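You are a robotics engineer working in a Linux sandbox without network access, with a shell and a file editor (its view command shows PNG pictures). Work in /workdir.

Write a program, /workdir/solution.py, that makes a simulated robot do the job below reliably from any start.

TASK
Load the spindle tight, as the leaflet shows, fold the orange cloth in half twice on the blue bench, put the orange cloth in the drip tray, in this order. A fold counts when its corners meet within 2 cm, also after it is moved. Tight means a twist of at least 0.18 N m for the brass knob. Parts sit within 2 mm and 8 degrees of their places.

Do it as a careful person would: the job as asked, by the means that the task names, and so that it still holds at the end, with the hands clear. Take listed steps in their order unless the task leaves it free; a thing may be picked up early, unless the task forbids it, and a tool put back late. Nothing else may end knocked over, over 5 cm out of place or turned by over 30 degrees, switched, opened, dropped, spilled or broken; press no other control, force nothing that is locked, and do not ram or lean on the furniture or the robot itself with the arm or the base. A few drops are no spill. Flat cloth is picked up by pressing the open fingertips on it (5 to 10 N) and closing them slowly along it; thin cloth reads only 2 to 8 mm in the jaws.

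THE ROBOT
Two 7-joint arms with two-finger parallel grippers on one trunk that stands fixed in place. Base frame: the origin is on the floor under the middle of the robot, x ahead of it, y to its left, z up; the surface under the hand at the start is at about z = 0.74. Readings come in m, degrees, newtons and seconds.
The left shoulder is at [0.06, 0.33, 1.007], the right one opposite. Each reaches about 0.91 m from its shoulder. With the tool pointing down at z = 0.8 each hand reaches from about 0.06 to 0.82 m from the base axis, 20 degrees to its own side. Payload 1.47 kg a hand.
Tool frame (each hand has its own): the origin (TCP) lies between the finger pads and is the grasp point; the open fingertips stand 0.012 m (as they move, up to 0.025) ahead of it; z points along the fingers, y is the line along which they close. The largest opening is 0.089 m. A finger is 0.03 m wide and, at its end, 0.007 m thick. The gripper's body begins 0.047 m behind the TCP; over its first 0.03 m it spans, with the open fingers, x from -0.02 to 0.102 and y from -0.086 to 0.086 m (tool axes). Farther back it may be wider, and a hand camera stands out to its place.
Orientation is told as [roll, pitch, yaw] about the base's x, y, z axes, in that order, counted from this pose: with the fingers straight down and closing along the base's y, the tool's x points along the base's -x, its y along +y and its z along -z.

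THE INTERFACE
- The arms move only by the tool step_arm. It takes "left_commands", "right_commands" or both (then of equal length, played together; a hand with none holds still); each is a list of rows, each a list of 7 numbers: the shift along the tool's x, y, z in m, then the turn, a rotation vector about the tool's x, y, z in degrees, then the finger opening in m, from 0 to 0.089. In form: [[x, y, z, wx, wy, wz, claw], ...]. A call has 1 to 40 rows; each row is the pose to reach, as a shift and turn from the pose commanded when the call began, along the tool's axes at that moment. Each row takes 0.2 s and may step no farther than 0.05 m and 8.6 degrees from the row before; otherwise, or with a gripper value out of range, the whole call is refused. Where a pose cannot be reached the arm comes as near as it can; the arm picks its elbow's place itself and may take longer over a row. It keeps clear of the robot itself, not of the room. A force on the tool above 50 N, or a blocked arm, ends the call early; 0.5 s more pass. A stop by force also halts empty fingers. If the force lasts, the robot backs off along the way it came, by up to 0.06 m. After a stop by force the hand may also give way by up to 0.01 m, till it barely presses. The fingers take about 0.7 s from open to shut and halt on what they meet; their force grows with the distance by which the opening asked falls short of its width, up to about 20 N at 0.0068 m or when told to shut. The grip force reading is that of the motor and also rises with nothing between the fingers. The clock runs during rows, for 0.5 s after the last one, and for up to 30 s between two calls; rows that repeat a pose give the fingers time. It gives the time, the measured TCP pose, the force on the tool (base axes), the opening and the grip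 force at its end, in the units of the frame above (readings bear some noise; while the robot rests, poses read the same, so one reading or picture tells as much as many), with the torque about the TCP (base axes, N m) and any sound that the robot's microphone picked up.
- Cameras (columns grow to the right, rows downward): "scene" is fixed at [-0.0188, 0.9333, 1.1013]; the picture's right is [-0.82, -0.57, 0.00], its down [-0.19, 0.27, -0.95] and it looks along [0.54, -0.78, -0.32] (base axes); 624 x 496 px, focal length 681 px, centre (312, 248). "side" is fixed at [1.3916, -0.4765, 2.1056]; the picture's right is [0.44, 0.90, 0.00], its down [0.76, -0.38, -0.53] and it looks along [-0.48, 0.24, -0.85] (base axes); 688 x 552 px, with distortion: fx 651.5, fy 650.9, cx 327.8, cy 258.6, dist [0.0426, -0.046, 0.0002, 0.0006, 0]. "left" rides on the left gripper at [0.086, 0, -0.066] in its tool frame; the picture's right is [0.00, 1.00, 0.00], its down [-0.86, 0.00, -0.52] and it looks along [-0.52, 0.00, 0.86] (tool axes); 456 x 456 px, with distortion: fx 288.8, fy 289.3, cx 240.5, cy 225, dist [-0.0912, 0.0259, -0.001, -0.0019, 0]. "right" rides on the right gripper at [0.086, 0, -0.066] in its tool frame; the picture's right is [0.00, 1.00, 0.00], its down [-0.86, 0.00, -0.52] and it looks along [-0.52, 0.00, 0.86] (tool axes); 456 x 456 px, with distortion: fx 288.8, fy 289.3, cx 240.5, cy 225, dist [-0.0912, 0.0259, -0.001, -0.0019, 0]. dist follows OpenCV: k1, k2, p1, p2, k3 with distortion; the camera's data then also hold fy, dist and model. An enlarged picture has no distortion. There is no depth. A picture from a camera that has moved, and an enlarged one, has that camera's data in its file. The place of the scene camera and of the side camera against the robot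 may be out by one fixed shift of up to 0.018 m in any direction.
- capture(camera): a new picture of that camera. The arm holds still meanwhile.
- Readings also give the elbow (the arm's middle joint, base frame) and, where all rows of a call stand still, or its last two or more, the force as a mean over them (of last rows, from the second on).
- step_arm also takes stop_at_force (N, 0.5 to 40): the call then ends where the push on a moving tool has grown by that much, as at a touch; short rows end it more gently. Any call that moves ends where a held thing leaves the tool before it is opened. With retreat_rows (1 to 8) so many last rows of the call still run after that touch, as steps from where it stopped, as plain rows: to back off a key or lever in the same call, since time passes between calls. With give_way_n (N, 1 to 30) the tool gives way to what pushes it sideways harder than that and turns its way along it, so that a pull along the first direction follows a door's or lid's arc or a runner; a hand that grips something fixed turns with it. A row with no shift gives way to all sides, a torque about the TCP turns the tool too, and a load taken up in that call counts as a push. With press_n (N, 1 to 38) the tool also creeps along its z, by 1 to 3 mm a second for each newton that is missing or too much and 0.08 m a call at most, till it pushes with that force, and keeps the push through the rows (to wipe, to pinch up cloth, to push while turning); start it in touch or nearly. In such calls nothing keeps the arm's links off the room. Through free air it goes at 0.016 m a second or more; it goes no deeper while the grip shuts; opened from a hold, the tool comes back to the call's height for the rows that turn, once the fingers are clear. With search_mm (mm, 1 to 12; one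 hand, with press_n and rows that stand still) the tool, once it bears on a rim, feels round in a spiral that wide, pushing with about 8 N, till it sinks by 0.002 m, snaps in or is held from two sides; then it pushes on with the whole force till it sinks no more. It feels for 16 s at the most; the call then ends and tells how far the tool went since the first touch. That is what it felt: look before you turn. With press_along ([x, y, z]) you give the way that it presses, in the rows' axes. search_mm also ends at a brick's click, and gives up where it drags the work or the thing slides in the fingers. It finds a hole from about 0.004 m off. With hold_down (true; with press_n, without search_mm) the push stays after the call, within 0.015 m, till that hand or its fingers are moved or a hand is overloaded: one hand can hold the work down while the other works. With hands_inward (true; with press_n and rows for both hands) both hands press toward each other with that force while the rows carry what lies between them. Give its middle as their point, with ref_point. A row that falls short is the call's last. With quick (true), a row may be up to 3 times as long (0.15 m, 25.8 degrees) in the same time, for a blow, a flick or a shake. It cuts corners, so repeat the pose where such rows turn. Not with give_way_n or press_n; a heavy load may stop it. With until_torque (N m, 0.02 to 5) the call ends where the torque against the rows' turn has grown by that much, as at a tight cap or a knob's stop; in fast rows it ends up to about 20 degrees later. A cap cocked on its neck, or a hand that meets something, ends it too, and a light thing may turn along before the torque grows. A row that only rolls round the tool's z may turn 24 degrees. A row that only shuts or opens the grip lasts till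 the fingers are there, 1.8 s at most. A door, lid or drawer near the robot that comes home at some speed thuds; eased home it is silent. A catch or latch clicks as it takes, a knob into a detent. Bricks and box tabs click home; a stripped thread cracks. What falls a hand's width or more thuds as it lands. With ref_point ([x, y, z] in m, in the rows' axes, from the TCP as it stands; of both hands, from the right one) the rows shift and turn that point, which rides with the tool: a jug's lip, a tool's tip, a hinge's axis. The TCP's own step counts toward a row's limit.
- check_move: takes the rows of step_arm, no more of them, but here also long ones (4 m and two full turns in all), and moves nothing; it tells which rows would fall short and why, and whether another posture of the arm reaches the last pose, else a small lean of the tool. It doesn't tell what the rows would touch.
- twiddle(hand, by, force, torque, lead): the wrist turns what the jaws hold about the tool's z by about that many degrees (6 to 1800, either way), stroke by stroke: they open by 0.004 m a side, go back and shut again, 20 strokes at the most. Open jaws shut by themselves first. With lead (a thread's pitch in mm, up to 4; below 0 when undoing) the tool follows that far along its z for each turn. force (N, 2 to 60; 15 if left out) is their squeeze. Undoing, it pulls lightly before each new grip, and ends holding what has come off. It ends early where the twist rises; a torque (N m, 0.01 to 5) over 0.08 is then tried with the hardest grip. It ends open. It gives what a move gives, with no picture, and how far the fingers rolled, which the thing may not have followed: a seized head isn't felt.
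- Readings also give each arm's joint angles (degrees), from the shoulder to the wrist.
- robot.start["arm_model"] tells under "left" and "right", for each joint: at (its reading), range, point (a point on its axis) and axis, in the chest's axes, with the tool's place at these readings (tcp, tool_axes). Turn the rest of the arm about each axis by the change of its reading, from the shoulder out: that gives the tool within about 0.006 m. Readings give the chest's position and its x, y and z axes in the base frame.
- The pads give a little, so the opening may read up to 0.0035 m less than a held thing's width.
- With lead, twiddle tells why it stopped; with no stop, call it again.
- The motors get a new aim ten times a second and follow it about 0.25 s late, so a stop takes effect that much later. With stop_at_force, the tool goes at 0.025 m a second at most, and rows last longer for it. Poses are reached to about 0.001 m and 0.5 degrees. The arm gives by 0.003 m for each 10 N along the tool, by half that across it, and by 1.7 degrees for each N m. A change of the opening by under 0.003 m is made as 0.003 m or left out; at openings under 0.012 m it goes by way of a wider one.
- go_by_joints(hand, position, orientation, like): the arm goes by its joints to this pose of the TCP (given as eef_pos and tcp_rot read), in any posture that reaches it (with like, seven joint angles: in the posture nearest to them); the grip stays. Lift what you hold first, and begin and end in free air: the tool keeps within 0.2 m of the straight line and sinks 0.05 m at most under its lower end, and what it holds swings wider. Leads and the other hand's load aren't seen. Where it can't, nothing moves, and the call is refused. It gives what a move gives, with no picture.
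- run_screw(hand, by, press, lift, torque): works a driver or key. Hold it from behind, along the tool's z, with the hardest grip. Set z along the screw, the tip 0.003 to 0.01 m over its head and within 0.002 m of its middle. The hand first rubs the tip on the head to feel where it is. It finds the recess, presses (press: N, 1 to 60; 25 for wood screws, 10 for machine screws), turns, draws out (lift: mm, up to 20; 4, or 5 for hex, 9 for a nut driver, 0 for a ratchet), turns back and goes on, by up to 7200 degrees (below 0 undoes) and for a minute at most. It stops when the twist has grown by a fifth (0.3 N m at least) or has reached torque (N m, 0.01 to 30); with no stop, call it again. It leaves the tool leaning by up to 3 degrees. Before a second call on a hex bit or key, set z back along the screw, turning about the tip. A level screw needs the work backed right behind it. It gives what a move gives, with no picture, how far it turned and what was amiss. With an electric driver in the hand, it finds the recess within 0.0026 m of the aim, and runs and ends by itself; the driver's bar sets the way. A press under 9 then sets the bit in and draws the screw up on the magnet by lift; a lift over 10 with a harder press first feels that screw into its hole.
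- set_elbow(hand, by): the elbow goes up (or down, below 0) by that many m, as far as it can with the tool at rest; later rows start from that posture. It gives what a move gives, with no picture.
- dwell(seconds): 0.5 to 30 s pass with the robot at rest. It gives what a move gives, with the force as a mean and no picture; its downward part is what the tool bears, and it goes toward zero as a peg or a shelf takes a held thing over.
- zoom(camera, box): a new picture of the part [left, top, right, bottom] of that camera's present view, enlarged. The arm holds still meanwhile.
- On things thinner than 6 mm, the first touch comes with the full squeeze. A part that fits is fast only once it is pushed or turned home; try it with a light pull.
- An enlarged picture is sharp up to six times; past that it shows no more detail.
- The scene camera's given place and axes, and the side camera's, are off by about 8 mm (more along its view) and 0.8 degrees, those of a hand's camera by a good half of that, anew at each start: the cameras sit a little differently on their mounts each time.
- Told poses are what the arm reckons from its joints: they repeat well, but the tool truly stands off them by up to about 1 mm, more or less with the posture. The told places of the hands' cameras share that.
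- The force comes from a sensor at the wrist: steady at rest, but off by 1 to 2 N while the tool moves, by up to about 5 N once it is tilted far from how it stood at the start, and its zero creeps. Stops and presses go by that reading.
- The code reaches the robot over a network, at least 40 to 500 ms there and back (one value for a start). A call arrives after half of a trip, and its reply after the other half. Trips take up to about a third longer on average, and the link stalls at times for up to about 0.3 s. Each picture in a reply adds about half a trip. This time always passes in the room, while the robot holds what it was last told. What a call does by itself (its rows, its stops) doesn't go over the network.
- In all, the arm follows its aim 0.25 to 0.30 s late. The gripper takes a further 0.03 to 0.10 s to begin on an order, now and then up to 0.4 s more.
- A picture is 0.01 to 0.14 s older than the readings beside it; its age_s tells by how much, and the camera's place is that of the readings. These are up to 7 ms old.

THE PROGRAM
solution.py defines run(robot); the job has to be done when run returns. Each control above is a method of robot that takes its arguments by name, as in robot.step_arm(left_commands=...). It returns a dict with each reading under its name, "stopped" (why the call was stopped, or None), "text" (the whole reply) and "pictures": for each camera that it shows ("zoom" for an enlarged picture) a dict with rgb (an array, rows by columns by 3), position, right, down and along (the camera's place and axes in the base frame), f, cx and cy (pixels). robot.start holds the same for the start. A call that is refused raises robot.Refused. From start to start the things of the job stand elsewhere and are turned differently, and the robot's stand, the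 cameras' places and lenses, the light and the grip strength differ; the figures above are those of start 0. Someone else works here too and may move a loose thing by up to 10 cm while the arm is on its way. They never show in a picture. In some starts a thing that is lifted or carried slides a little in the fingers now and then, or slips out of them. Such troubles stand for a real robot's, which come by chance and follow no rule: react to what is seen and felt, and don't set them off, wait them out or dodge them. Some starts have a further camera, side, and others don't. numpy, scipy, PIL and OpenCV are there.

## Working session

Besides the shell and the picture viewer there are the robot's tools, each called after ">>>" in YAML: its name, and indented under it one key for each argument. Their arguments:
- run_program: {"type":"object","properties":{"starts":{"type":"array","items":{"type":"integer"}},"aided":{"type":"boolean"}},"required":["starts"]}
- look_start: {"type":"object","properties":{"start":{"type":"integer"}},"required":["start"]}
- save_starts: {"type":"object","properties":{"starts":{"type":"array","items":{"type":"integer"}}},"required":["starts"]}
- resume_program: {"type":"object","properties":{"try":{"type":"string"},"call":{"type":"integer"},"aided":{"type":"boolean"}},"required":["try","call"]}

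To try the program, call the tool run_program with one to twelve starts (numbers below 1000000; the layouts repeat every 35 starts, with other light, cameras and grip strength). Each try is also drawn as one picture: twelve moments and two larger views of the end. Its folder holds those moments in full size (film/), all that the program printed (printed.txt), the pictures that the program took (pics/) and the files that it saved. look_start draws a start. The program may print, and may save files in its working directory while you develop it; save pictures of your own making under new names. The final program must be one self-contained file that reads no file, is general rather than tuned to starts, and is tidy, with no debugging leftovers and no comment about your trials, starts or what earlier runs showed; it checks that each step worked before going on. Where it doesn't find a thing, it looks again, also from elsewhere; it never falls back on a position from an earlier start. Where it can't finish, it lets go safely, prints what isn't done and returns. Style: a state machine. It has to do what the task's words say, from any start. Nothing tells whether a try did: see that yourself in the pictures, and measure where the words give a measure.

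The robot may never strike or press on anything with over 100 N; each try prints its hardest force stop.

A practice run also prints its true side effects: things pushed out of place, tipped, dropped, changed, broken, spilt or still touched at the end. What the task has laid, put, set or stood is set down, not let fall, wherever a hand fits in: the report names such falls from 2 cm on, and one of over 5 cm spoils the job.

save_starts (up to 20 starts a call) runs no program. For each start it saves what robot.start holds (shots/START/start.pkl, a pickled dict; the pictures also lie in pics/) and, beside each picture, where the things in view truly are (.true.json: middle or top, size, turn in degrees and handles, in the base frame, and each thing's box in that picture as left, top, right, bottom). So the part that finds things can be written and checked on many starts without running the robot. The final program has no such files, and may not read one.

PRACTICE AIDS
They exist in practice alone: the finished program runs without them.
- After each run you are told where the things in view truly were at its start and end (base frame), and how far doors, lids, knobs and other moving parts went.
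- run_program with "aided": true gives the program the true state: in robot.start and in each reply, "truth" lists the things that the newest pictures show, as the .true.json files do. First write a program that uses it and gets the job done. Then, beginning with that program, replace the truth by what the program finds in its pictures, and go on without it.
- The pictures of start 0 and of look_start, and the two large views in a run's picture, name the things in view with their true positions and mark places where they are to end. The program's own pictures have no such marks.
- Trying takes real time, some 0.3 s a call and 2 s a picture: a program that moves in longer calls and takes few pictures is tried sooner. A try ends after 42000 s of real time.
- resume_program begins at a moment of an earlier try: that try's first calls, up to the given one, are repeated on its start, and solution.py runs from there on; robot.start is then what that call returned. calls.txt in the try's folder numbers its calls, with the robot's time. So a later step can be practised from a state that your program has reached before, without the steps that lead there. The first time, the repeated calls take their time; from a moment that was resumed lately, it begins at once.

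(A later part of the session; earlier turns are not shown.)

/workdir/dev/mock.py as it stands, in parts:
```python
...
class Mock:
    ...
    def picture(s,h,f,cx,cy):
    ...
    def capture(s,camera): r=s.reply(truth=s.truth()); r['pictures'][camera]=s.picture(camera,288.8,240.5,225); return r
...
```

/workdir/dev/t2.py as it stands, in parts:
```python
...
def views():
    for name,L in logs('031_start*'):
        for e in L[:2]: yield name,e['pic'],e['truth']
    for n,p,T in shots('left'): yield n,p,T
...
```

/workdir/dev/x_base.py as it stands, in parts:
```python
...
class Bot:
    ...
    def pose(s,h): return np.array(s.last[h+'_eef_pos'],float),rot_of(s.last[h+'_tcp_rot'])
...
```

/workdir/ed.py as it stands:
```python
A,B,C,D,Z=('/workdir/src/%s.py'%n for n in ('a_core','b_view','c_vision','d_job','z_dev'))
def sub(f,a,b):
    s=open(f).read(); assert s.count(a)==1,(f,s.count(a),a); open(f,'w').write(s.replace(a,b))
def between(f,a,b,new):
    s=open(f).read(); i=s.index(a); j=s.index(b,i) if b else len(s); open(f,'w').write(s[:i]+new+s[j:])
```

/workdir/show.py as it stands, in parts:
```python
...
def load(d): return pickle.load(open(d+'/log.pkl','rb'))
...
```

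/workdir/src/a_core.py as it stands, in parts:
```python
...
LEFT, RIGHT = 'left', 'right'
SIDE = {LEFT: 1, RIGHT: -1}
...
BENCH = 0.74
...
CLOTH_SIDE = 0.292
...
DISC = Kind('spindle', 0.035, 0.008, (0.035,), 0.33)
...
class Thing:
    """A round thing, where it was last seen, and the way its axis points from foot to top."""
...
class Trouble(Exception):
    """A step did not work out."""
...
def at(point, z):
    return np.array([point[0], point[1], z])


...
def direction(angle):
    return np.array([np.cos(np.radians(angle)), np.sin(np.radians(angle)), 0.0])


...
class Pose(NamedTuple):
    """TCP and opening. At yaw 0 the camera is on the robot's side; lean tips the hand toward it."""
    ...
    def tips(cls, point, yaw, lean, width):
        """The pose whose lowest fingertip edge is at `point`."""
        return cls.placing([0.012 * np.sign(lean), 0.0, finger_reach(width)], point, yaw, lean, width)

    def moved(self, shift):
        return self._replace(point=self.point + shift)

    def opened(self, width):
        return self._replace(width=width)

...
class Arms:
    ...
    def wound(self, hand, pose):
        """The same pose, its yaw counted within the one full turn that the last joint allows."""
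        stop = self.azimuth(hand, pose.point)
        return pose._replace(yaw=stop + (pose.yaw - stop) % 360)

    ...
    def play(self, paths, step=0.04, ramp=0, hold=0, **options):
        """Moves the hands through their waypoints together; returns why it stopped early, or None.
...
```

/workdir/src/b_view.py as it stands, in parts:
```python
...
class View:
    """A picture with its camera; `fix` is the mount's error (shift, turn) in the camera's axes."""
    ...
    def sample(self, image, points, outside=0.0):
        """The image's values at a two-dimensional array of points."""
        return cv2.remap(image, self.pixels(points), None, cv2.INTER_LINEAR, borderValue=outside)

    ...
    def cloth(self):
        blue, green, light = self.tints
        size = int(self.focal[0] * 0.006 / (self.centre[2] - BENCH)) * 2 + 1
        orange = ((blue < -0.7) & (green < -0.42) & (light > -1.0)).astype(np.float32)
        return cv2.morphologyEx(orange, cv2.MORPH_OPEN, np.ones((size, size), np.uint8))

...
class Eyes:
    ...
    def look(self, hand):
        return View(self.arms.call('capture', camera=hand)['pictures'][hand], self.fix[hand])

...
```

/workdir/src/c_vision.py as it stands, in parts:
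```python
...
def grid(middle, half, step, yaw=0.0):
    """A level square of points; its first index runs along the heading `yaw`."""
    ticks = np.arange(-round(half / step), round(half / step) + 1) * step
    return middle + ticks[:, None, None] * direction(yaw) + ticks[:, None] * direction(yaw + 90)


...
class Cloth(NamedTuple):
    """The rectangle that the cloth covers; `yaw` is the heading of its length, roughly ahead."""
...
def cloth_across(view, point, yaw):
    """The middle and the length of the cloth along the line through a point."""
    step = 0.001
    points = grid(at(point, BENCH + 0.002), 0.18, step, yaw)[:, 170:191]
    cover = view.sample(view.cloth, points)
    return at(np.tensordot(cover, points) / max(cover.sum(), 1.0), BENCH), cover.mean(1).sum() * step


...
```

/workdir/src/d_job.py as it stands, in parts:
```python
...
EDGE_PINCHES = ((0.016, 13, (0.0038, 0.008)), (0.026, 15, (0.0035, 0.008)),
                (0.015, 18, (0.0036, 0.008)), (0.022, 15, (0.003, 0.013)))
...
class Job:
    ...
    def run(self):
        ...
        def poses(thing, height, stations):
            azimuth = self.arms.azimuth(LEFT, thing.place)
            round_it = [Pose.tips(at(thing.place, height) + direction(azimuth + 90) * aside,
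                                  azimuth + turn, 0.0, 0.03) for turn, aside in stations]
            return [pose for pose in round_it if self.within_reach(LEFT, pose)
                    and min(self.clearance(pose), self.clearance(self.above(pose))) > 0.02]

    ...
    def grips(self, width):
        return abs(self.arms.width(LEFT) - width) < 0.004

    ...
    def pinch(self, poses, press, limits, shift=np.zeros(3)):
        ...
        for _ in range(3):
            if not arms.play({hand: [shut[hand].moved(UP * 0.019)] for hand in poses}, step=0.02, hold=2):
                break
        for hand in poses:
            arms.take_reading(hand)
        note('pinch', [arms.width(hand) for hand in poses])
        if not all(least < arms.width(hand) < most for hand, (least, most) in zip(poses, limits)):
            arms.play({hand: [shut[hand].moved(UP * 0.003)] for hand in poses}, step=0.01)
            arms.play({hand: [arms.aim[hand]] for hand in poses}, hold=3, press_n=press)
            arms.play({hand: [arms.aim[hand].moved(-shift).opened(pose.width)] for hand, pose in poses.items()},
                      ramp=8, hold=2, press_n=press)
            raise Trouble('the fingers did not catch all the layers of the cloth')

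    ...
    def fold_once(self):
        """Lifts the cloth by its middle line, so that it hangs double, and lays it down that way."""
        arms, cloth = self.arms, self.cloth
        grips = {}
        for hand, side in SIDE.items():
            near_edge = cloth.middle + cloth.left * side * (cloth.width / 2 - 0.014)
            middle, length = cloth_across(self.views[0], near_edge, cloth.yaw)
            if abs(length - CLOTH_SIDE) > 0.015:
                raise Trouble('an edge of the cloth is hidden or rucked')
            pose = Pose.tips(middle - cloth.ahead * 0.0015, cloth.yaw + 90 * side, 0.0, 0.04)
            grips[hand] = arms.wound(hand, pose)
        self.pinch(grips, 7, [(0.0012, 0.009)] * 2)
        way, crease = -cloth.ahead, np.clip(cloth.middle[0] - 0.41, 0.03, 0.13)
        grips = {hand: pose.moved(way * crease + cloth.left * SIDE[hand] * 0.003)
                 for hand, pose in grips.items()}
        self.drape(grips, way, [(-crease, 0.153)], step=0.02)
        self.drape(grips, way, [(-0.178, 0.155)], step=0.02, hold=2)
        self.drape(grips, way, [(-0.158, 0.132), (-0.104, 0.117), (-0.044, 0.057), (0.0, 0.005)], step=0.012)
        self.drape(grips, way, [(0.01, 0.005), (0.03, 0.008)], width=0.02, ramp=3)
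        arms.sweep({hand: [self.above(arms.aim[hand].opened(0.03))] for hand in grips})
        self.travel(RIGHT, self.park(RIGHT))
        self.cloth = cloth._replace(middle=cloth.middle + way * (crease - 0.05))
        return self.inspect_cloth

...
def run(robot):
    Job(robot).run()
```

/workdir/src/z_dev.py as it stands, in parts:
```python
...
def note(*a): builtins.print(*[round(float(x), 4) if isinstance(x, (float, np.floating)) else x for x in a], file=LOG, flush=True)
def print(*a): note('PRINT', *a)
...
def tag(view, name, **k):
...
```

View /workdir/v.png

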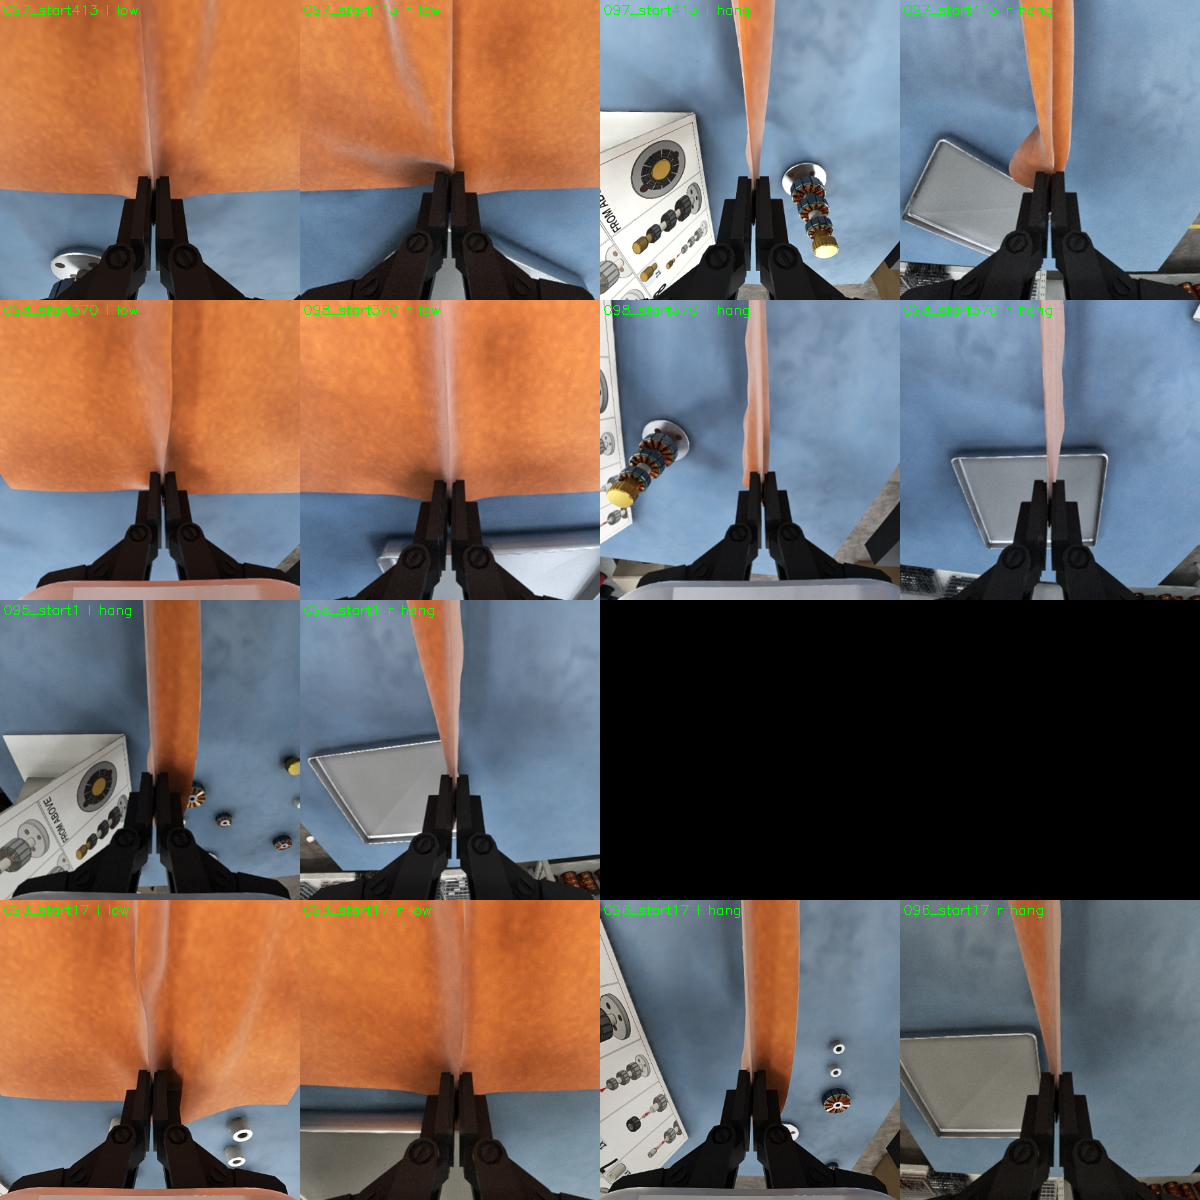

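```bash
cd /workdir && cat > /tmp/sym.py <<'E'
import sys, pickle, glob, cv2, numpy as np
exec(''.join(open(f'/workdir/src/{n}.py').read() for n in ('a_core', 'b_view', 'c_vision')))
np.set_printoptions(linewidth=200)
for pat in sys.argv[2:]:
    for d in sorted(glob.glob(f'/workdir/runs/{pat}')):
        L = pickle.load(open(d + '/log.pkl', 'rb'))
        res = [l for l in open(d + '/dbg.txt') if 'hem' in l]
        print(d.split('/')[-1], res[0].strip()[:150] if res else '')
        for e in L:
            if e.get('tag') == sys.argv[1]:
                p = dict(e['pic'], rgb=cv2.imdecode(e['png'], 1)); v = View(p, np.zeros(6)); h = e['cam']
                pt = np.array(e['read'][h + '_eef_pos']); yaw = e['read'][h + '_tcp_rot'][2]
                g = grid(at(pt, BENCH + 0.002), 0.08, 0.001, yaw)
                c = v.sample(v.cloth, g)
                # yaw: camera is on the side -direction(yaw); outward = +direction(yaw)
                ext = c[50:].sum(0) - 30
                offs = np.array([20, 25, 30, 35, 40, 50, 60])
                print('  ', h[0], np.round(ext[80 + offs]).astype(int), np.round(ext[80 - offs]).astype(int), 'diff', np.round(ext[80 + offs] - ext[80 - offs]).astype(int))
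E
python3 /tmp/sym.py low 096_* 097_* 098_*
```

```text
096_start0 I off=6 | w [2.4, 3.1] hem [[19, 22, 17, 18]] laid [(-2, 9), (-2, 1)]
   l [18 17 17 17 16 16 16] [17 17 17 16 16 16 16] diff [1 0 0 1 0 0 0]
   r [18 18 18 18 17 17 17] [15 15 15 15 15 15 15] diff [3 3 4 3 2 3 2]
096_start1 I li=21,ri=21,air=12 | w [2.9, 2.3] hem [[21, 23, 19, 20]] laid [(-2, 7), (-1, 0)]
   l [26 26 26 26 26 27 26] [18 27 27 27 27 26 27] diff [ 8 -1 -1 -1 -1  0 -1]
   r [28 28 29 29 28 28 28] [21 28 28 28 28 28 28] diff [7 1 1 1 0 0 0]
096_start17 I li=21 | w [2.5, 2.5] hem [[62, 23, 21, 18], [62, 22, 21, 19], [20, 20, 20, 17]] laid [(-2, 7), (-4, 0)]
   l [46 46 46 46 45 40 35] [15 21 26 26 27 27 27] diff [31 25 20 20 18 13  8]
   r [16 16 15 15 15 15 15] [16 16 16 16 15 13 13] diff [ 0  0 -1  0  0  2  2]
096_start19 I li=21,ri=21 | w [2.3, 2.3] hem [[20, 22, 19, 20]] laid [(0, 6), (-3, -1)]
   l [26 31 31 31 31 31 31] [28 31 32 32 32 32 32] diff [-2 -1 -1 -1 -1 -1 -1]
   r [37 37 38 38 37 37 37] [33 34 36 36 36 36 36] diff [4 4 2 2 1 0 1]
096_start20 I li=14,ri=14,off=-3 | w [2.5, 2.5] hem [[22, 23, 18, 20]] laid [(-2, 7), (-1, 0)]
   l [24 24 24 23 23 24 24] [21 21 23 24 24 23 23] diff [ 2  3  0 -1  0  0  1]
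   r [16 16 16 15 15 15 15] [14 15 15 15 15 15 15] diff [2 1 1 0 0 0 0]
096_start28 I off=-3 | w [2.8, 2.3] hem [[21, 22, 19, 20]] laid [(-2, 7), (-3, -1)]
   l [13 14 15 15 15 15 15] [15 15 15 15 15 15 15] diff [-2 -1  0  0  0  0  0]
   r [14 14 14 13 12 12 11] [12 12 12 12 11 12 11] diff [2 2 2 1 1 0 0]
096_start32 I off=-6 | w [2.6, 2.6] hem [[21, 23, 18, 19]] laid [(-2, 7), (-2, -1)]
   l [21 21 21 21 21 21 21] [12 21 21 21 21 21 20] diff [9 0 0 0 0 0 1]
   r [17 17 17 16 16 15 15] [16 15 15 15 14 14 14] diff [1 2 2 1 2 1 0]
096_start33 I off=3 | w [2.9, 2.5] hem [[22, 23, 18, 18]] laid [(-2, 7), (-4, -1)]
   l [11 12 12 12 12 11 12] [12 12 12 12 12 13 12] diff [-1  0  0  0  0 -1  0]
   r [22 21 20 20 19 19 19] [20 20 20 20 19 19 18] diff [2 1 0 0 0 0 1]
096_start35 I li=21,ri=21 | w [2.4, 2.4] hem [[61, 21, 23, 22], [60, 21, 23, 22], [60, 20, 23, 20]] laid [(-70, 24), (-23, 19)]
   l [-2  3 11 52 52 52 48] [31 32 32 32 32 33 33] diff [-34 -28 -20  20  20  20  15]
   r [32 35 35 35 35 33 33] [32 36 36 36 36 36 35] diff [ 0 -1 -1 -1 -2 -3 -2]
096_start36 I li=21,ri=21,w=50 | w [2.3, 2.3] hem [[20, 21, 19, 22]] laid [(-1, 8), (0, 1)]
   l [15 30 30 30 30 31 30] [20 28 28 28 28 28 29] diff [-5  2  2  2  2  2  1]
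   r [18 24 24 24 23 22 22] [24 24 24 24 24 24 24] diff [-6  0  0  0 -1 -2 -2]
096_start7 I li=19,ri=19 | w [2.3, 2.3] hem [[21, 23, 20, 20]] laid [(-2, 6), (-3, -1)]
   l [31 31 31 31 32 31 31] [26 29 31 31 31 32 31] diff [ 5  2  0  0  0 -1  0]
   r [23 23 23 23 23 23 22] [ 9 17 21 24 24 24 23] diff [14  6  2 -1  0 -1 -1]
096_start9 I li=21,ri=21,pull=0 | w [2.4, 2.4] hem [[20, 21, 19, 19]] laid [(-1, 7), (-2, 0)]
   l [23 30 30 30 30 30 30] [23 31 31 31 31 32 32] diff [ 0 -1 -1 -1 -1 -2 -2]
   r [22 22 22 22 22 22 22] [16 22 22 22 22 22 23] diff [ 6  0  0  0  0  0 -1]
097_start413 hem [20, 21, 38, 26] laid [(-1, -3), (-42, 11)]
   l [22 22 21 20 19 19 18] [20 21 21 20 20 19 20] diff [ 2  1  0  0 -1  0 -1]
   r [19 18 17 16 16 16 16] [10 11 11 12 13 14 15] diff [9 7 6 4 3 1 1]
098_start370 hem [27, 29, 19, 19] laid [(-6, 8), (-3, 2)]
   l [14 18 18 18 18 18 18] [13 13 14 14 15 15 15] diff [1 5 4 4 3 3 3]
   r [24 24 23 22 22 21 21] [23 24 24 24 23 22 20] diff [ 1  0 -1 -1 -1  0  1]
```

```bash
cd /workdir && python3 - <<'E'
from ed import *
sub(D, """            arms.play({hand: [arms.aim[hand]] for hand in poses}, hold=3, press_n=press)
            arms.play({hand: [arms.aim[hand].moved(-shift).opened(pose.width)] for hand, pose in poses.items()},
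                      ramp=8, hold=2, press_n=press)
""", """            arms.play({hand: [arms.aim[hand]] for hand in poses}, hold=3, press_n=min(press, 7))
            arms.play({hand: [arms.aim[hand].moved(-shift).opened(pose.width)] for hand, pose in poses.items()},
                      ramp=8, hold=2, press_n=min(press, 7))
""")
E
cat > src/s_res9.py <<'E'
def START(job):
    arms = job.arms
    arms.robot.start['pictures'] = dict(arms.robot.capture(camera=LEFT)['pictures'], **arms.robot.capture(camera=RIGHT)['pictures'])
    job.tight = job.calibrated = True; job.loaded = 7; job.folds = 1
    job.eyes.fix[LEFT] = np.array([-0.0024, -0.0011, -0.0108, *np.radians([-0.06, -0.05, 0.35])]); job.spindle = Thing(DISC, [0.691, 0.156])
    job.cloth = Cloth(np.array([0.47, -0.08, BENCH]), 5.0, 0.15, 0.3)
    job.wake = job.inspect_cloth; job.stow = lambda: None; job.run()
E
./bld a_core b_view c_vision d_job z_dev s_res9; grep -n -A14 'fold_once' runs/088_start370/dbg.txt | cut -c1-200; grep -n 'cloth \[' runs/088_start370/dbg.txt | cut -c1-200
```

```text
grep: runs/088_start370/dbg.txt: No such file or directory
grep: runs/088_start370/dbg.txt: No such file or directory
```

```bash
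cd /workdir && ls runs/088_start370 runs/089_start370 runs/099_start370; cat runs/089_start370/dbg.txt | cut -c1-200; df -h /workdir | tail -1; nproc
```

```text
runs/088_start370:
calls.txt
film.png
printed.txt
solution.py

runs/089_start370:
calls.txt
dbg.txt
film.png
log.pkl
printed.txt
solution.py
trace.txt

runs/099_start370:
calls.txt
dbg.txt
film
film.png
log.pkl
pics
printed.txt
solution.py
trace.txt
[0] wake 0.0
[2] survey 6.5
seen 2 views 7 missing [] maxerr 9 
[14] calibrate 13.1
calibration misfit 1.3494
calibration misfit 1.3449
fix [-2.4, -1.1, -10.8] [-0.06 -0.05  0.35]
[35] survey 47.1
seen 2 views 7 missing [] maxerr 1 
[47] fetch 55.0
[57] thread 65.9
[66] fetch 80.8
[76] thread 91.7
[85] fetch 105.4
[95] thread 117.0
  ! 104 stopped in row 4 (left hand): it sank and bears again, or is held from two sides; the commanded pose is now the measured
  search 104 ['the left tool went since the first touch: [-0.0007, 0.0007, -0.066]', 'stopped in row 4 (left hand): it sank and bears again, or is held from two sides; the commanded pose is now the me
[108] fetch 139.0
[117] thread 149.5
  ! 126 stopped in row 4 (left hand): it sank and bears again, or is held from two sides; the commanded pose is now the measured
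  search 126 ['the left tool went since the first touch: [0.0, -0.0001, -0.0516]', 'stopped in row 4 (left hand): it sank and bears again, or is held from two sides; the commanded pose is now the meas
[130] fetch 167.9
[138] thread 177.8
  ! 147 stopped in row 4 (left hand): it sank and bears again, or is held from two sides; the commanded pose is now the measured
  search 147 ['the left tool went since the first touch: [0.0, 0.0007, -0.035]', 'stopped in row 4 (left hand): it sank and bears again, or is held from two sides; the commanded pose is now the measur
  spot err 151 spindle [1.9, 1.1]
[151] fetch 197.4
[161] thread 209.2
  ! 170 stopped in row 4 (left hand): it sank and bears again, or is held from two sides; the commanded pose is now the measured
  search 170 ['the left tool went since the first touch: [-0.0003, 0.0001, -0.0208]', 'stopped in row 4 (left hand): it sank and bears again, or is held from two sides; the commanded pose is now the m
[174] fetch 226.7
[184] hold_base 239.9
[193] start_knob 257.8
[208] screw_down 284.2
  twiddle 1000 0.1 1000.0  -167
  twiddle 1000 0.1 580.0 rose to the torque asked for -98
  twiddle 120 0.21 1.0 rose to the torque asked for 80
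  twiddle 120 0.3 21.0 rose to the torque asked for 68
knob top -0.0003
[229] inspect_cloth 442.4
cloth [ 0.505 -0.062] yaw 10 size [298.9, 293.5] own [[-151, 145], [-148, -144], [149, -142], [144, 141]] near 289 far 415
[231] fold_once 446.2
pinch [0.0026, 0.0026]
[249] inspect_cloth 482.0
cloth [ 0.465 -0.069] yaw 10 size [150.4, 299.2] own [[67, 152], [69, -146], [71, -145], [69, 144]] near 9 far 298
[251] fold_again 484.7
plan ['left', 'right'] 0.0 6
pinch [0.0035, 0.0051]
[269] inspect_cloth 524.4
cloth [ 0.459 -0.042] yaw 12 size [150.9, 152.9] own [[74, 73], [68, 70], [70, 61], [71, 70]] near 10 far 13
[271] stow 529.3
tray [ 0.613 -0.344] 12.0 err [-0.4, 9.1] -1
tray [ 0.61  -0.345] 13.5 err [-3.3, 8.4] 0
pinch [0.0061]
[288] inspect_tray 561.7
cloth [ 0.605 -0.339] yaw 13 size [152.0, 150.4] own [[74, 66], [70, 66], [73, 57], [72, 60]] near 6 far 10
tray [ 0.607 -0.345] 13.5 err [-6.2, 7.7] 0
in tray 0.082
PRINT The spindle is loaded tight and the folded cloth lies in the drip tray.
seats [-0.0, 0.1, -0.1, -0.1, -0.4, -0.3] spot errs [1.0, 2.2] time 564.2 pics 68
/dev/vda        252G  6.3G   75G   8% /
2
```

```bash
cd /workdir && python3 - <<'E'
from ed import *
sub(D, """            near_edge = cloth.middle + cloth.left * side * (cloth.width / 2 - 0.014)
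            middle, length = cloth_across(self.views[0], near_edge, cloth.yaw)
            if abs(length - CLOTH_SIDE) > 0.015:
                raise Trouble('an edge of the cloth is hidden or rucked')
            pose = Pose.tips(middle - cloth.ahead * 0.0015, cloth.yaw + 90 * side, 0.0, 0.04)
            grips[hand] = arms.wound(hand, pose)
""", """            near_edge = cloth.middle + cloth.left * side * (cloth.width / 2 - 0.014)
            middle, length = cloth_across(self.views[0], near_edge, cloth.yaw)
            if abs(length - CLOTH_SIDE) > 0.015:
                raise Trouble('an edge of the cloth is hidden or rucked')
            place = middle - cloth.ahead * 0.0015 + cloth.left * side * 0.007
            grips[hand] = arms.wound(hand, Pose.tips(place, cloth.yaw + 90 * side, 0.0, 0.04))
""")
E
cat > src/s_cloth2.py <<'E'
def START(job):
    state = job.wake; arms = job.arms; r = lambda x: round(1000 * x)
    for _ in range(12):
        if state in (job.fetch, job.feel_stack): break
        try: state = state()
        except Trouble as t: note('early', t); state = job.recover
    drape = job.drape
    def drape2(grips, way, stations, **k):
        drape(grips, way, stations, **k)
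        if stations[0] in ((-0.178, 0.155), (-0.14, 0.157)):
            T = []
            for h in SIDE:
                v = job.eyes.look(h); tag(v, f'hang{job.folds + 1}'); T += [t for t in v.picture['truth'] if t['name'] == 'orange cloth']
            note('hem', job.folds + 1, [r(z - BENCH) for z in np.array(T[0]['own_corners'])[[0, 3, 1, 2], 2]] if T else None)
    job.drape = drape2
    no = (0.02, 0.03)
    globals()['EDGE_PINCHES'] = ((0.028, 13, no), (0.016, 13, no), (0.022, 13, no), (0.010, 13, no), (0.034, 13, no)) + EDGE_PINCHES * 2
    job.tight = True; job.loaded = 7; job.loose = []; job.wake = job.inspect_cloth; job.stow = lambda: None; job.run()
E
./bld a_core b_view c_vision d_job z_dev s_cloth2
```

```text
(no output)
```

>>> run_program:
  starts: [370,413,114,1,17,35,105,138,316,334,52,61]
  aided: true

```text
start 370: the program ran to its end; ended at 378 s after 207 calls; force stops 0; side effects: none; picture: runs/100_start370/film.png
truly, at the start (base frame, m): dipping spindle middle [0.682, 0.153, 0.795], turned -80.0 degrees; white spacer middle [0.337, 0.172, 0.747], turned -120.0 degrees; large stator middle [0.591, 0.235, 0.75], turned 23.0 degrees; white spacer middle [0.541, 0.46, 0.747], turned 130.0 degrees; medium stator middle [0.485, 0.159, 0.748], turned -96.0 degrees; white spacer middle [0.401, 0.308, 0.747], turned 27.0 degrees; small stator middle [0.488, 0.284, 0.747], turned 22.0 degrees; brass knob middle [0.416, 0.426, 0.751], turned -52.0 degrees; orange cloth middle [0.504, -0.062, 0.741], its own corners [[0.331, 0.053, 0.741], [0.385, -0.231, 0.741], [0.677, -0.176, 0.741], [0.622, 0.102, 0.741]], 100% lying open; blue bench top [0.65, -0.05, 0.74], turned -90.0 degrees; drip tray top [0.613, -0.353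, 0.744], turned -77.0 degrees; drip tray middle [0.613, -0.353, 0.75], turned -77.0 degrees
truly, at the end (base frame, m): dipping spindle middle [0.682, 0.153, 0.795], turned -80.0 degrees; white spacer middle [0.337, 0.172, 0.747], turned -120.0 degrees; large stator middle [0.591, 0.235, 0.75], turned 23.0 degrees; white spacer middle [0.541, 0.46, 0.747], turned 130.0 degrees; medium stator middle [0.485, 0.159, 0.748], turned -96.0 degrees; white spacer middle [0.401, 0.308, 0.747], turned 27.0 degrees; small stator middle [0.488, 0.284, 0.747], turned 22.0 degrees; brass knob middle [0.416, 0.426, 0.751], turned -52.0 degrees; orange cloth middle [0.476, -0.026, 0.744], its own corners [[0.519, 0.067, 0.744], [0.515, 0.062, 0.743], [0.519, 0.056, 0.741], [0.516, 0.063, 0.746]], 27% lying open; blue bench top [0.65, -0.05, 0.74], turned -90.0 degrees; drip tray top [0.613, -0.353, 0.744], turned -77.0 degrees; drip tray middle [0.613, -0.353, 0.75], turned -77.0 degrees

start 413: the program ran to its end; ended at 418 s after 206 calls; force stops 0; side effects: none; picture: runs/100_start413/film.png
truly, at the start (base frame, m): dipping spindle middle [0.468, 0.16, 0.795], turned -137.0 degrees; white spacer middle [0.455, 0.373, 0.747], turned -92.0 degrees; large stator middle [0.364, 0.342, 0.75], turned -133.0 degrees; white spacer middle [0.392, 0.241, 0.747], turned 40.0 degrees; medium stator middle [0.563, 0.316, 0.748], turned -68.0 degrees; white spacer middle [0.253, 0.128, 0.747], turned 50.0 degrees; small stator middle [0.566, 0.452, 0.747], turned -155.0 degrees; brass knob middle [0.27, 0.24, 0.751], turned -23.0 degrees; orange cloth middle [0.426, -0.094, 0.741], its own corners [[0.264, 0.036, 0.741], [0.291, -0.252, 0.741],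 [0.588, -0.224, 0.741], [0.558, 0.058, 0.741]], 100% lying open; blue bench top [0.55, -0.05, 0.74], turned -90.0 degrees; drip tray top [0.461, -0.418, 0.744], turned -124.0 degrees; leaflet middle [0.719, 0.276, 0.873], turned -87.0 degrees; drip tray middle [0.461, -0.418, 0.75], turned -124.0 degrees
truly, at the end (base frame, m): dipping spindle middle [0.468, 0.16, 0.795], turned -137.0 degrees; white spacer middle [0.455, 0.373, 0.747], turned -92.0 degrees; large stator middle [0.364, 0.342, 0.75], turned -133.0 degrees; white spacer middle [0.392, 0.241, 0.747], turned 40.0 degrees; medium stator middle [0.563, 0.316, 0.748], turned -68.0 degrees; white spacer middle [0.253, 0.128, 0.747], turned 50.0 degrees; small stator middle [0.566, 0.452, 0.747], turned -155.0 degrees; brass knob middle [0.27, 0.24, 0.751], turned -23.0 degrees; orange cloth middle [0.466, -0.049, 0.744], its own corners [[0.519, 0.038, 0.743], [0.514, 0.034, 0.741], [0.521, 0.025, 0.741], [0.517, 0.034, 0.745]], 26% lying open; blue bench top [0.55, -0.05, 0.74], turned -90.0 degrees; drip tray top [0.461, -0.418, 0.744], turned -124.0 degrees; drip tray middle [0.461, -0.418, 0.75], turned -124.0 degrees

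start 114: the program ran to its end; ended at 458 s after 208 calls; force stops 0; side effects: none; picture: runs/100_start114/film.png
truly, at the start (base frame, m): dipping spindle middle [0.57, 0.218, 0.795], turned 51.0 degrees; white spacer middle [0.45, 0.308, 0.747], turned -107.0 degrees; large stator middle [0.606, 0.063, 0.75], turned 178.0 degrees; white spacer middle [0.272, 0.135, 0.747], turned 5.0 degrees; medium stator middle [0.525, 0.111, 0.748], turned -61.0 degrees; white spacer middle [0.394, 0.151, 0.747], turned -33.0 degrees; small stator middle [0.293, 0.409, 0.747], turned -172.0 degrees; brass knob middle [0.436, 0.223, 0.751], turned -91.0 degrees; orange cloth middle [0.445, -0.127, 0.741], its own corners [[0.322, 0.04, 0.741], [0.275, -0.245, 0.741], [0.568, -0.294, 0.741], [0.612, -0.014, 0.741]], 100% lying open; blue bench top [0.55, -0.1, 0.74], turned -90.0 degrees; drip tray top [0.415, -0.487, 0.744], turned -55.0 degrees; leaflet middle [0.756, 0.149, 0.873], turned -93.0 degrees; drip tray middle [0.415, -0.487, 0.75], turned -55.0 degrees
truly, at the end (base frame, m): dipping spindle middle [0.57, 0.218, 0.795], turned 51.0 degrees; white spacer middle [0.45, 0.308, 0.747], turned -107.0 degrees; large stator middle [0.606, 0.063, 0.75], turned 178.0 degrees; white spacer middle [0.272, 0.135, 0.747], turned 5.0 degrees; medium stator middle [0.525, 0.111, 0.748], turned -61.0 degrees; white spacer middle [0.394, 0.151, 0.747], turned -33.0 degrees; small stator middle [0.293, 0.409, 0.747], turned -172.0 degrees; brass knob middle [0.436, 0.223, 0.751], turned -91.0 degrees; orange cloth middle [0.492, -0.09, 0.744], its own corners [[0.569, -0.023, 0.744], [0.562, -0.025, 0.742], [0.565, -0.036, 0.741], [0.567,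 -0.027, 0.746]], 26% lying open; blue bench top [0.55, -0.1, 0.74], turned -90.0 degrees; drip tray top [0.415, -0.487, 0.744], turned -55.0 degrees; drip tray middle [0.415, -0.487, 0.75], turned -55.0 degrees; leaflet middle [0.756, 0.149, 0.873], turned -93.0 degrees

start 1: the program ran to its end; ended at 409 s after 209 calls; force stops 0; side effects: none; picture: runs/100_start1/film.png
truly, at the start (base frame, m): dipping spindle middle [0.522, 0.353, 0.795], turned 2.0 degrees; white spacer middle [0.336, 0.17, 0.747], turned -94.0 degrees; large stator middle [0.546, 0.117, 0.75], turned 91.0 degrees; white spacer middle [0.568, 0.232, 0.747], turned -135.0 degrees; medium stator middle [0.338, 0.302, 0.748], turned 107.0 degrees; white spacer middle [0.568, 0.186, 0.747], turned 140.0 degrees; small stator middle [0.482, 0.198, 0.747], turned -11.0 degrees; brass knob middle [0.38, 0.07, 0.751], turned -130.0 degrees; orange cloth middle [0.428, -0.146, 0.741], its own corners [[0.296, 0.014, 0.741], [0.265, -0.273, 0.741], [0.561, -0.305, 0.741], [0.588, -0.023, 0.741]], 100% lying open; blue bench top [0.55, -0.1, 0.74], turned -90.0 degrees; drip tray top [0.444, -0.431, 0.744], turned -88.0 degrees; drip tray middle [0.444, -0.431, 0.75], turned -88.0 degrees
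truly, at the end (base frame, m): dipping spindle middle [0.522, 0.353, 0.795], turned 2.0 degrees; white spacer middle [0.336, 0.17, 0.747], turned -94.0 degrees; large stator middle [0.546, 0.117, 0.75], turned 91.0 degrees; white spacer middle [0.568, 0.232, 0.747], turned -135.0 degrees; medium stator middle [0.338, 0.302, 0.748], turned 107.0 degrees; white spacer middle [0.568, 0.186, 0.747], turned 140.0 degrees; small stator middle [0.482, 0.198, 0.747], turned -11.0 degrees; brass knob middle [0.38, 0.07, 0.751], turned -130.0 degrees; orange cloth middle [0.478, -0.114, 0.744], its own corners [[0.551, -0.042, 0.744], [0.544, -0.045, 0.743], [0.549, -0.056, 0.741], [0.55, -0.046, 0.746]], 26% lying open; blue bench top [0.55, -0.1, 0.74], turned -90.0 degrees; drip tray top [0.444, -0.431, 0.744], turned -88.0 degrees; drip tray middle [0.444, -0.431, 0.75], turned -88.0 degrees

start 17: the program ran to its end; ended at 403 s after 207 calls; force stops 0; side effects: none; picture: runs/100_start17/film.png
truly, at the start (base frame, m): dipping spindle middle [0.519, 0.294, 0.795], turned -88.0 degrees; white spacer middle [0.462, 0.075, 0.747], turned -61.0 degrees; large stator middle [0.433, 0.187, 0.75], turned 111.0 degrees; white spacer middle [0.454, 0.119, 0.747], turned -148.0 degrees; medium stator middle [0.579, 0.168, 0.748], turned 136.0 degrees; white spacer middle [0.569, 0.079, 0.747], turned 19.0 degrees; small stator middle [0.368, 0.433, 0.747], turned -110.0 degrees; brass knob middle [0.64, 0.361, 0.751], turned 78.0 degrees; orange cloth middle [0.551, -0.1, 0.741], its own corners [[0.393, 0.034, 0.741], [0.412, -0.254, 0.741], [0.709, -0.235, 0.741], [0.688, 0.048, 0.741]], 100% lying open; blue bench top [0.65, -0.1, 0.74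], turned -90.0 degrees; drip tray top [0.479, -0.386, 0.744], turned -85.0 degrees; drip tray middle [0.479, -0.386, 0.75], turned -85.0 degrees
truly, at the end (base frame, m): dipping spindle middle [0.519, 0.294, 0.795], turned -88.0 degrees; white spacer middle [0.462, 0.075, 0.747], turned -61.0 degrees; large stator middle [0.433, 0.187, 0.75], turned 111.0 degrees; white spacer middle [0.454, 0.119, 0.747], turned -148.0 degrees; medium stator middle [0.579, 0.168, 0.748], turned 136.0 degrees; white spacer middle [0.569, 0.079, 0.747], turned 19.0 degrees; small stator middle [0.368, 0.433, 0.747], turned -110.0 degrees; brass knob middle [0.64, 0.361, 0.751], turned 78.0 degrees; orange cloth middle [0.49, -0.05, 0.744], its own corners [[0.548, 0.033, 0.743], [0.542, 0.03, 0.741], [0.55, 0.018, 0.741], [0.549, 0.028, 0.745]], 26% lying open; blue bench top [0.65, -0.1, 0.74], turned -90.0 degrees; drip tray top [0.479, -0.386, 0.744], turned -85.0 degrees; drip tray middle [0.479, -0.386, 0.75], turned -85.0 degrees

start 35: the program ran to its end; ended at 385 s after 207 calls; force stops 0; side effects: none; picture: runs/100_start35/film.png
truly, at the start (base frame, m): dipping spindle middle [0.558, 0.13, 0.795], turned -176.0 degrees; white spacer middle [0.641, 0.12, 0.747], turned -160.0 degrees; large stator middle [0.415, 0.253, 0.75], turned 59.0 degrees; white spacer middle [0.626, 0.206, 0.747], turned 55.0 degrees; medium stator middle [0.47, 0.134, 0.748], turned 82.0 degrees; white spacer middle [0.566, 0.404, 0.747], turned -103.0 degrees; small stator middle [0.426, 0.331, 0.747], turned -12.0 degrees; brass knob middle [0.355, 0.401, 0.751], turned -77.0 degrees; orange cloth middle [0.455, -0.135, 0.741], its own corners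 [[0.314, 0.017, 0.741], [0.299, -0.271, 0.741], [0.596, -0.287, 0.741], [0.608, -0.003, 0.741]], 100% lying open; blue bench top [0.6, -0.1, 0.74], turned -90.0 degrees; drip tray top [0.495, -0.453, 0.744], turned -82.0 degrees; leaflet middle [0.816, 0.261, 0.873], turned -89.0 degrees; drip tray middle [0.495, -0.453, 0.75], turned -82.0 degrees
truly, at the end (base frame, m): dipping spindle middle [0.558, 0.13, 0.795], turned -176.0 degrees; white spacer middle [0.641, 0.12, 0.747], turned -160.0 degrees; large stator middle [0.415, 0.253, 0.75], turned 59.0 degrees; white spacer middle [0.626, 0.206, 0.747], turned 55.0 degrees; medium stator middle [0.47, 0.134, 0.748], turned 82.0 degrees; white spacer middle [0.566, 0.404, 0.747], turned -103.0 degrees; small stator middle [0.426, 0.331, 0.747], turned -12.0 degrees; brass knob middle [0.355, 0.401, 0.751], turned -77.0 degrees; orange cloth middle [0.493, -0.095, 0.744], its own corners [[0.562, -0.02, 0.744], [0.556, -0.023, 0.742], [0.56, -0.03, 0.741], [0.561, -0.024, 0.746]], 27% lying open; blue bench top [0.6, -0.1, 0.74], turned -90.0 degrees; drip tray top [0.495, -0.453, 0.744], turned -82.0 degrees; drip tray middle [0.495, -0.453, 0.75], turned -82.0 degrees

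start 105: the program ran to its end; ended at 400 s after 207 calls; force stops 0; side effects: none; picture: runs/100_start105/film.png
truly, at the start (base frame, m): dipping spindle middle [0.558, 0.13, 0.795], turned -176.0 degrees; white spacer middle [0.641, 0.12, 0.747], turned -160.0 degrees; large stator middle [0.415, 0.253, 0.75], turned 59.0 degrees; white spacer middle [0.626, 0.206, 0.747], turned 55.0 degrees; medium stator middle [0.47, 0.134, 0.748], turned 82.0 degrees; white spacer middle [0.566, 0.404, 0.747], turned -103.0 degrees; small stator middle [0.426, 0.331, 0.747], turned -12.0 degrees; brass knob middle [0.355, 0.401, 0.751], turned -77.0 degrees; orange cloth middle [0.455, -0.135, 0.741], its own corners [[0.314, 0.017, 0.741], [0.299, -0.271, 0.741], [0.596, -0.287, 0.741], [0.608, -0.004, 0.741]], 100% lying open; blue bench top [0.6, -0.1, 0.74], turned -90.0 degrees; drip tray top [0.495, -0.453, 0.744], turned -82.0 degrees; leaflet middle [0.816, 0.261, 0.873], turned -89.0 degrees; drip tray middle [0.495, -0.453, 0.75], turned -82.0 degrees
truly, at the end (base frame, m): dipping spindle middle [0.558, 0.13, 0.795], turned -176.0 degrees; white spacer middle [0.641, 0.12, 0.747], turned -160.0 degrees; large stator middle [0.415, 0.253, 0.75], turned 59.0 degrees; white spacer middle [0.626, 0.206, 0.747], turned 55.0 degrees; medium stator middle [0.47, 0.134, 0.748], turned 82.0 degrees; white spacer middle [0.566, 0.404, 0.747], turned -103.0 degrees; small stator middle [0.426, 0.331, 0.747], turned -12.0 degrees; brass knob middle [0.355, 0.401, 0.751], turned -77.0 degrees; orange cloth middle [0.49, -0.099, 0.744], its own corners [[0.563, -0.027, 0.743], [0.559, -0.032, 0.742], [0.561, -0.04, 0.741], [0.56, -0.032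, 0.746]], 26% lying open; blue bench top [0.6, -0.1, 0.74], turned -90.0 degrees; drip tray top [0.495, -0.453, 0.744], turned -82.0 degrees; drip tray middle [0.495, -0.453, 0.75], turned -82.0 degrees

start 138: the program ran to its end; ended at 419 s after 208 calls; force stops 0; side effects: none; picture: runs/100_start138/film.png
truly, at the start (base frame, m): dipping spindle middle [0.535, 0.353, 0.795], turned 107.0 degrees; white spacer middle [0.4, 0.38, 0.747], turned 149.0 degrees; large stator middle [0.541, 0.251, 0.75], turned 124.0 degrees; white spacer middle [0.259, 0.32, 0.747], turned -22.0 degrees; medium stator middle [0.312, 0.308, 0.748], turned -92.0 degrees; white spacer middle [0.563, 0.179, 0.747], turned -107.0 degrees; small stator middle [0.31, 0.148, 0.747], turned 67.0 degrees; brass knob middle [0.372, 0.29, 0.751], turned 34.0 degrees; orange cloth middle [0.443, -0.077, 0.741], its own corners [[0.295, 0.068, 0.741], [0.293, -0.22, 0.741], [0.591, -0.222, 0.741], [0.59, 0.061, 0.741]], 98% lying open; blue bench top [0.55, -0.05, 0.74], turned -90.0 degrees; drip tray top [0.387, -0.427, 0.744], turned -94.0 degrees; leaflet middle [0.731, 0.254, 0.873], turned -93.0 degrees; drip tray middle [0.387, -0.427, 0.75], turned -94.0 degrees
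truly, at the end (base frame, m): dipping spindle middle [0.535, 0.353, 0.795], turned 107.0 degrees; white spacer middle [0.4, 0.38, 0.747], turned 149.0 degrees; large stator middle [0.541, 0.251, 0.75], turned 124.0 degrees; white spacer middle [0.259, 0.32, 0.747], turned -22.0 degrees; medium stator middle [0.312, 0.308, 0.748], turned -92.0 degrees; white spacer middle [0.563, 0.179, 0.747], turned -107.0 degrees; small stator middle [0.31, 0.148, 0.747], turned 67.0 degrees; brass knob middle [0.372, 0.29, 0.751], turned 34.0 degrees; orange cloth middle [0.483, -0.029, 0.744], its own corners [[0.548, 0.05, 0.744], [0.543, 0.046, 0.742], [0.547, 0.036, 0.741], [0.545, 0.047, 0.746]], 26% lying open; blue bench top [0.55, -0.05, 0.74], turned -90.0 degrees; drip tray top [0.387, -0.427, 0.744], turned -94.0 degrees; drip tray middle [0.387, -0.427, 0.75], turned -94.0 degrees

start 316: the program ran to its end; ended at 497 s after 210 calls; force stops 0; side effects: none; picture: runs/100_start316/film.png
truly, at the start (base frame, m): dipping spindle middle [0.522, 0.353, 0.795], turned 2.0 degrees; white spacer middle [0.336, 0.17, 0.747], turned -94.0 degrees; large stator middle [0.546, 0.117, 0.75], turned 91.0 degrees; white spacer middle [0.568, 0.232, 0.747], turned -135.0 degrees; medium stator middle [0.338, 0.302, 0.748], turned 107.0 degrees; white spacer middle [0.568, 0.186, 0.747], turned 140.0 degrees; small stator middle [0.482, 0.198, 0.747], turned -11.0 degrees; brass knob middle [0.38, 0.07, 0.751], turned -130.0 degrees; orange cloth middle [0.428, -0.146, 0.741], its own corners [[0.296, 0.014, 0.741], [0.265, -0.273, 0.741], [0.561, -0.305, 0.741], [0.588, -0.023, 0.741]], 100% lying open; blue bench top [0.55, -0.1, 0.74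], turned -90.0 degrees; drip tray top [0.444, -0.431, 0.744], turned -88.0 degrees; drip tray middle [0.444, -0.431, 0.75], turned -88.0 degrees; leaflet middle [0.757, 0.189, 0.873], turned -96.0 degrees
truly, at the end (base frame, m): dipping spindle middle [0.522, 0.353, 0.795], turned 2.0 degrees; white spacer middle [0.336, 0.17, 0.747], turned -94.0 degrees; large stator middle [0.546, 0.117, 0.75], turned 91.0 degrees; white spacer middle [0.568, 0.232, 0.747], turned -135.0 degrees; medium stator middle [0.338, 0.302, 0.748], turned 107.0 degrees; white spacer middle [0.568, 0.186, 0.747], turned 140.0 degrees; small stator middle [0.482, 0.198, 0.747], turned -11.0 degrees; brass knob middle [0.38, 0.07, 0.751], turned -130.0 degrees; orange cloth middle [0.479, -0.108, 0.744], its own corners [[0.55, -0.035, 0.744], [0.545, -0.038, 0.743], [0.547, -0.047, 0.741], [0.547, -0.039, 0.746]], 26% lying open; blue bench top [0.55, -0.1, 0.74], turned -90.0 degrees; drip tray top [0.444, -0.431, 0.744], turned -88.0 degrees; drip tray middle [0.444, -0.431, 0.75], turned -88.0 degrees

start 334: the program ran to its end; ended at 421 s after 208 calls; force stops 0; side effects: none; picture: runs/100_start334/film.png
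truly, at the start (base frame, m): dipping spindle middle [0.552, 0.345, 0.795], turned -31.0 degrees; white spacer middle [0.428, 0.45, 0.747], turned -173.0 degrees; large stator middle [0.554, 0.221, 0.75], turned 4.0 degrees; white spacer middle [0.427, 0.33, 0.747], turned 79.0 degrees; medium stator middle [0.512, 0.141, 0.748], turned 178.0 degrees; white spacer middle [0.399, 0.29, 0.747], turned 179.0 degrees; small stator middle [0.394, 0.194, 0.747], turned -18.0 degrees; brass knob middle [0.389, 0.139, 0.751], turned 68.0 degrees; orange cloth middle [0.556, -0.073, 0.741], its own corners [[0.41, 0.074, 0.741], [0.405, -0.215, 0.741], [0.703, -0.22, 0.741], [0.704, 0.064, 0.741]], 100% lying open; blue bench top [0.65, -0.05, 0.74], turned -90.0 degrees; drip tray top [0.508, -0.403, 0.744], turned -87.0 degrees; leaflet middle [0.844, 0.235, 0.873], turned -99.0 degrees
truly, at the end (base frame, m): dipping spindle middle [0.552, 0.345, 0.795], turned -31.0 degrees; white spacer middle [0.428, 0.45, 0.747], turned -173.0 degrees; large stator middle [0.554, 0.221, 0.75], turned 4.0 degrees; white spacer middle [0.427, 0.33, 0.747], turned 79.0 degrees; medium stator middle [0.512, 0.141, 0.748], turned 178.0 degrees; white spacer middle [0.399, 0.29, 0.747], turned 179.0 degrees; small stator middle [0.394, 0.194, 0.747], turned -18.0 degrees; brass knob middle [0.389, 0.139, 0.751], turned 68.0 degrees; orange cloth middle [0.499, -0.029, 0.744], its own corners [[0.561, 0.053, 0.743], [0.555, 0.049, 0.742], [0.56, 0.04, 0.741], [0.558, 0.049, 0.746]], 27% lying open; blue bench top [0.65, -0.05, 0.74], turned -90.0 degrees; drip tray top [0.508, -0.403, 0.744], turned -87.0 degrees; drip tray middle [0.508, -0.403, 0.75], turned -87.0 degrees

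start 52: the program ran to its end; ended at 380 s after 208 calls; force stops 0; side effects: none; picture: runs/100_start52/film.png
truly, at the start (base frame, m): dipping spindle middle [0.519, 0.294, 0.795], turned -88.0 degrees; white spacer middle [0.462, 0.075, 0.747], turned -61.0 degrees; large stator middle [0.433, 0.187, 0.75], turned 111.0 degrees; white spacer middle [0.454, 0.12, 0.747], turned -148.0 degrees; medium stator middle [0.579, 0.168, 0.748], turned 136.0 degrees; white spacer middle [0.569, 0.079, 0.747], turned 19.0 degrees; small stator middle [0.368, 0.433, 0.747], turned -110.0 degrees; brass knob middle [0.64, 0.362, 0.751], turned 78.0 degrees; orange cloth middle [0.551, -0.1, 0.741], its own corners [[0.393, 0.035, 0.741], [0.412, -0.254, 0.741], [0.709, -0.234, 0.741], [0.688, 0.049, 0.741]], 100% lying open; blue bench top [0.65, -0.1, 0.74], turned -90.0 degrees; drip tray top [0.479, -0.386, 0.744], turned -85.0 degrees; drip tray middle [0.479, -0.386, 0.75], turned -85.0 degrees
truly, at the end (base frame, m): dipping spindle middle [0.519, 0.294, 0.795], turned -88.0 degrees; white spacer middle [0.462, 0.075, 0.747], turned -61.0 degrees; large stator middle [0.433, 0.187, 0.75], turned 111.0 degrees; white spacer middle [0.454, 0.12, 0.747], turned -148.0 degrees; medium stator middle [0.579, 0.168, 0.748], turned 136.0 degrees; white spacer middle [0.569, 0.079, 0.747], turned 19.0 degrees; small stator middle [0.368, 0.433, 0.747], turned -110.0 degrees; brass knob middle [0.64, 0.362, 0.751], turned 78.0 degrees; orange cloth middle [0.494, -0.06, 0.744], its own corners [[0.547, 0.028, 0.742], [0.542, 0.022, 0.741], [0.551, 0.011, 0.741], [0.547, 0.023, 0.745]], 26% lying open; blue bench top [0.65, -0.1, 0.74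], turned -90.0 degrees; drip tray top [0.479, -0.386, 0.744], turned -85.0 degrees; drip tray middle [0.479, -0.386, 0.75], turned -85.0 degrees

start 61: the program ran to its end; ended at 412 s after 213 calls; force stops 0; side effects: none; picture: runs/100_start61/film.png
truly, at the start (base frame, m): dipping spindle middle [0.593, 0.109, 0.795], turned -146.0 degrees; white spacer middle [0.559, 0.201, 0.747], turned 96.0 degrees; large stator middle [0.471, 0.25, 0.75], turned -134.0 degrees; white spacer middle [0.48, 0.145, 0.747], turned -62.0 degrees; medium stator middle [0.63, 0.276, 0.748], turned -77.0 degrees; white spacer middle [0.401, 0.242, 0.747], turned 39.0 degrees; small stator middle [0.402, 0.151, 0.747], turned 98.0 degrees; brass knob middle [0.351, 0.421, 0.751], turned -159.0 degrees; orange cloth middle [0.502, -0.145, 0.741], its own corners [[0.347, -0.007, 0.741], [0.36, -0.296, 0.741], [0.658, -0.282, 0.741], [0.641, 0.001, 0.741]], 100% lying open; blue bench top [0.6, -0.1, 0.74], turned -90.0 degrees; drip tray top [0.414, -0.419, 0.744], turned -97.0 degrees; drip tray middle [0.414, -0.419, 0.75], turned -97.0 degrees; leaflet middle [0.798, 0.203, 0.873], turned -84.0 degrees
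truly, at the end (base frame, m): dipping spindle middle [0.593, 0.109, 0.795], turned -146.0 degrees; white spacer middle [0.559, 0.201, 0.747], turned 96.0 degrees; large stator middle [0.471, 0.25, 0.75], turned -134.0 degrees; white spacer middle [0.48, 0.145, 0.747], turned -62.0 degrees; medium stator middle [0.63, 0.276, 0.748], turned -77.0 degrees; white spacer middle [0.401, 0.242, 0.747], turned 39.0 degrees; small stator middle [0.402, 0.151, 0.747], turned 98.0 degrees; brass knob middle [0.351, 0.421, 0.751], turned -159.0 degrees; orange cloth middle [0.488, -0.1, 0.744], its own corners [[0.552, -0.019, 0.744], [0.546, -0.024, 0.742], [0.549, -0.032, 0.741], [0.548, -0.023, 0.746]], 27% lying open; blue bench top [0.6, -0.1, 0.74], turned -90.0 degrees; drip tray top [0.41, -0.425, 0.744], turned -95.0 degrees; drip tray middle [0.41, -0.425, 0.75], turned -95.0 degrees
```

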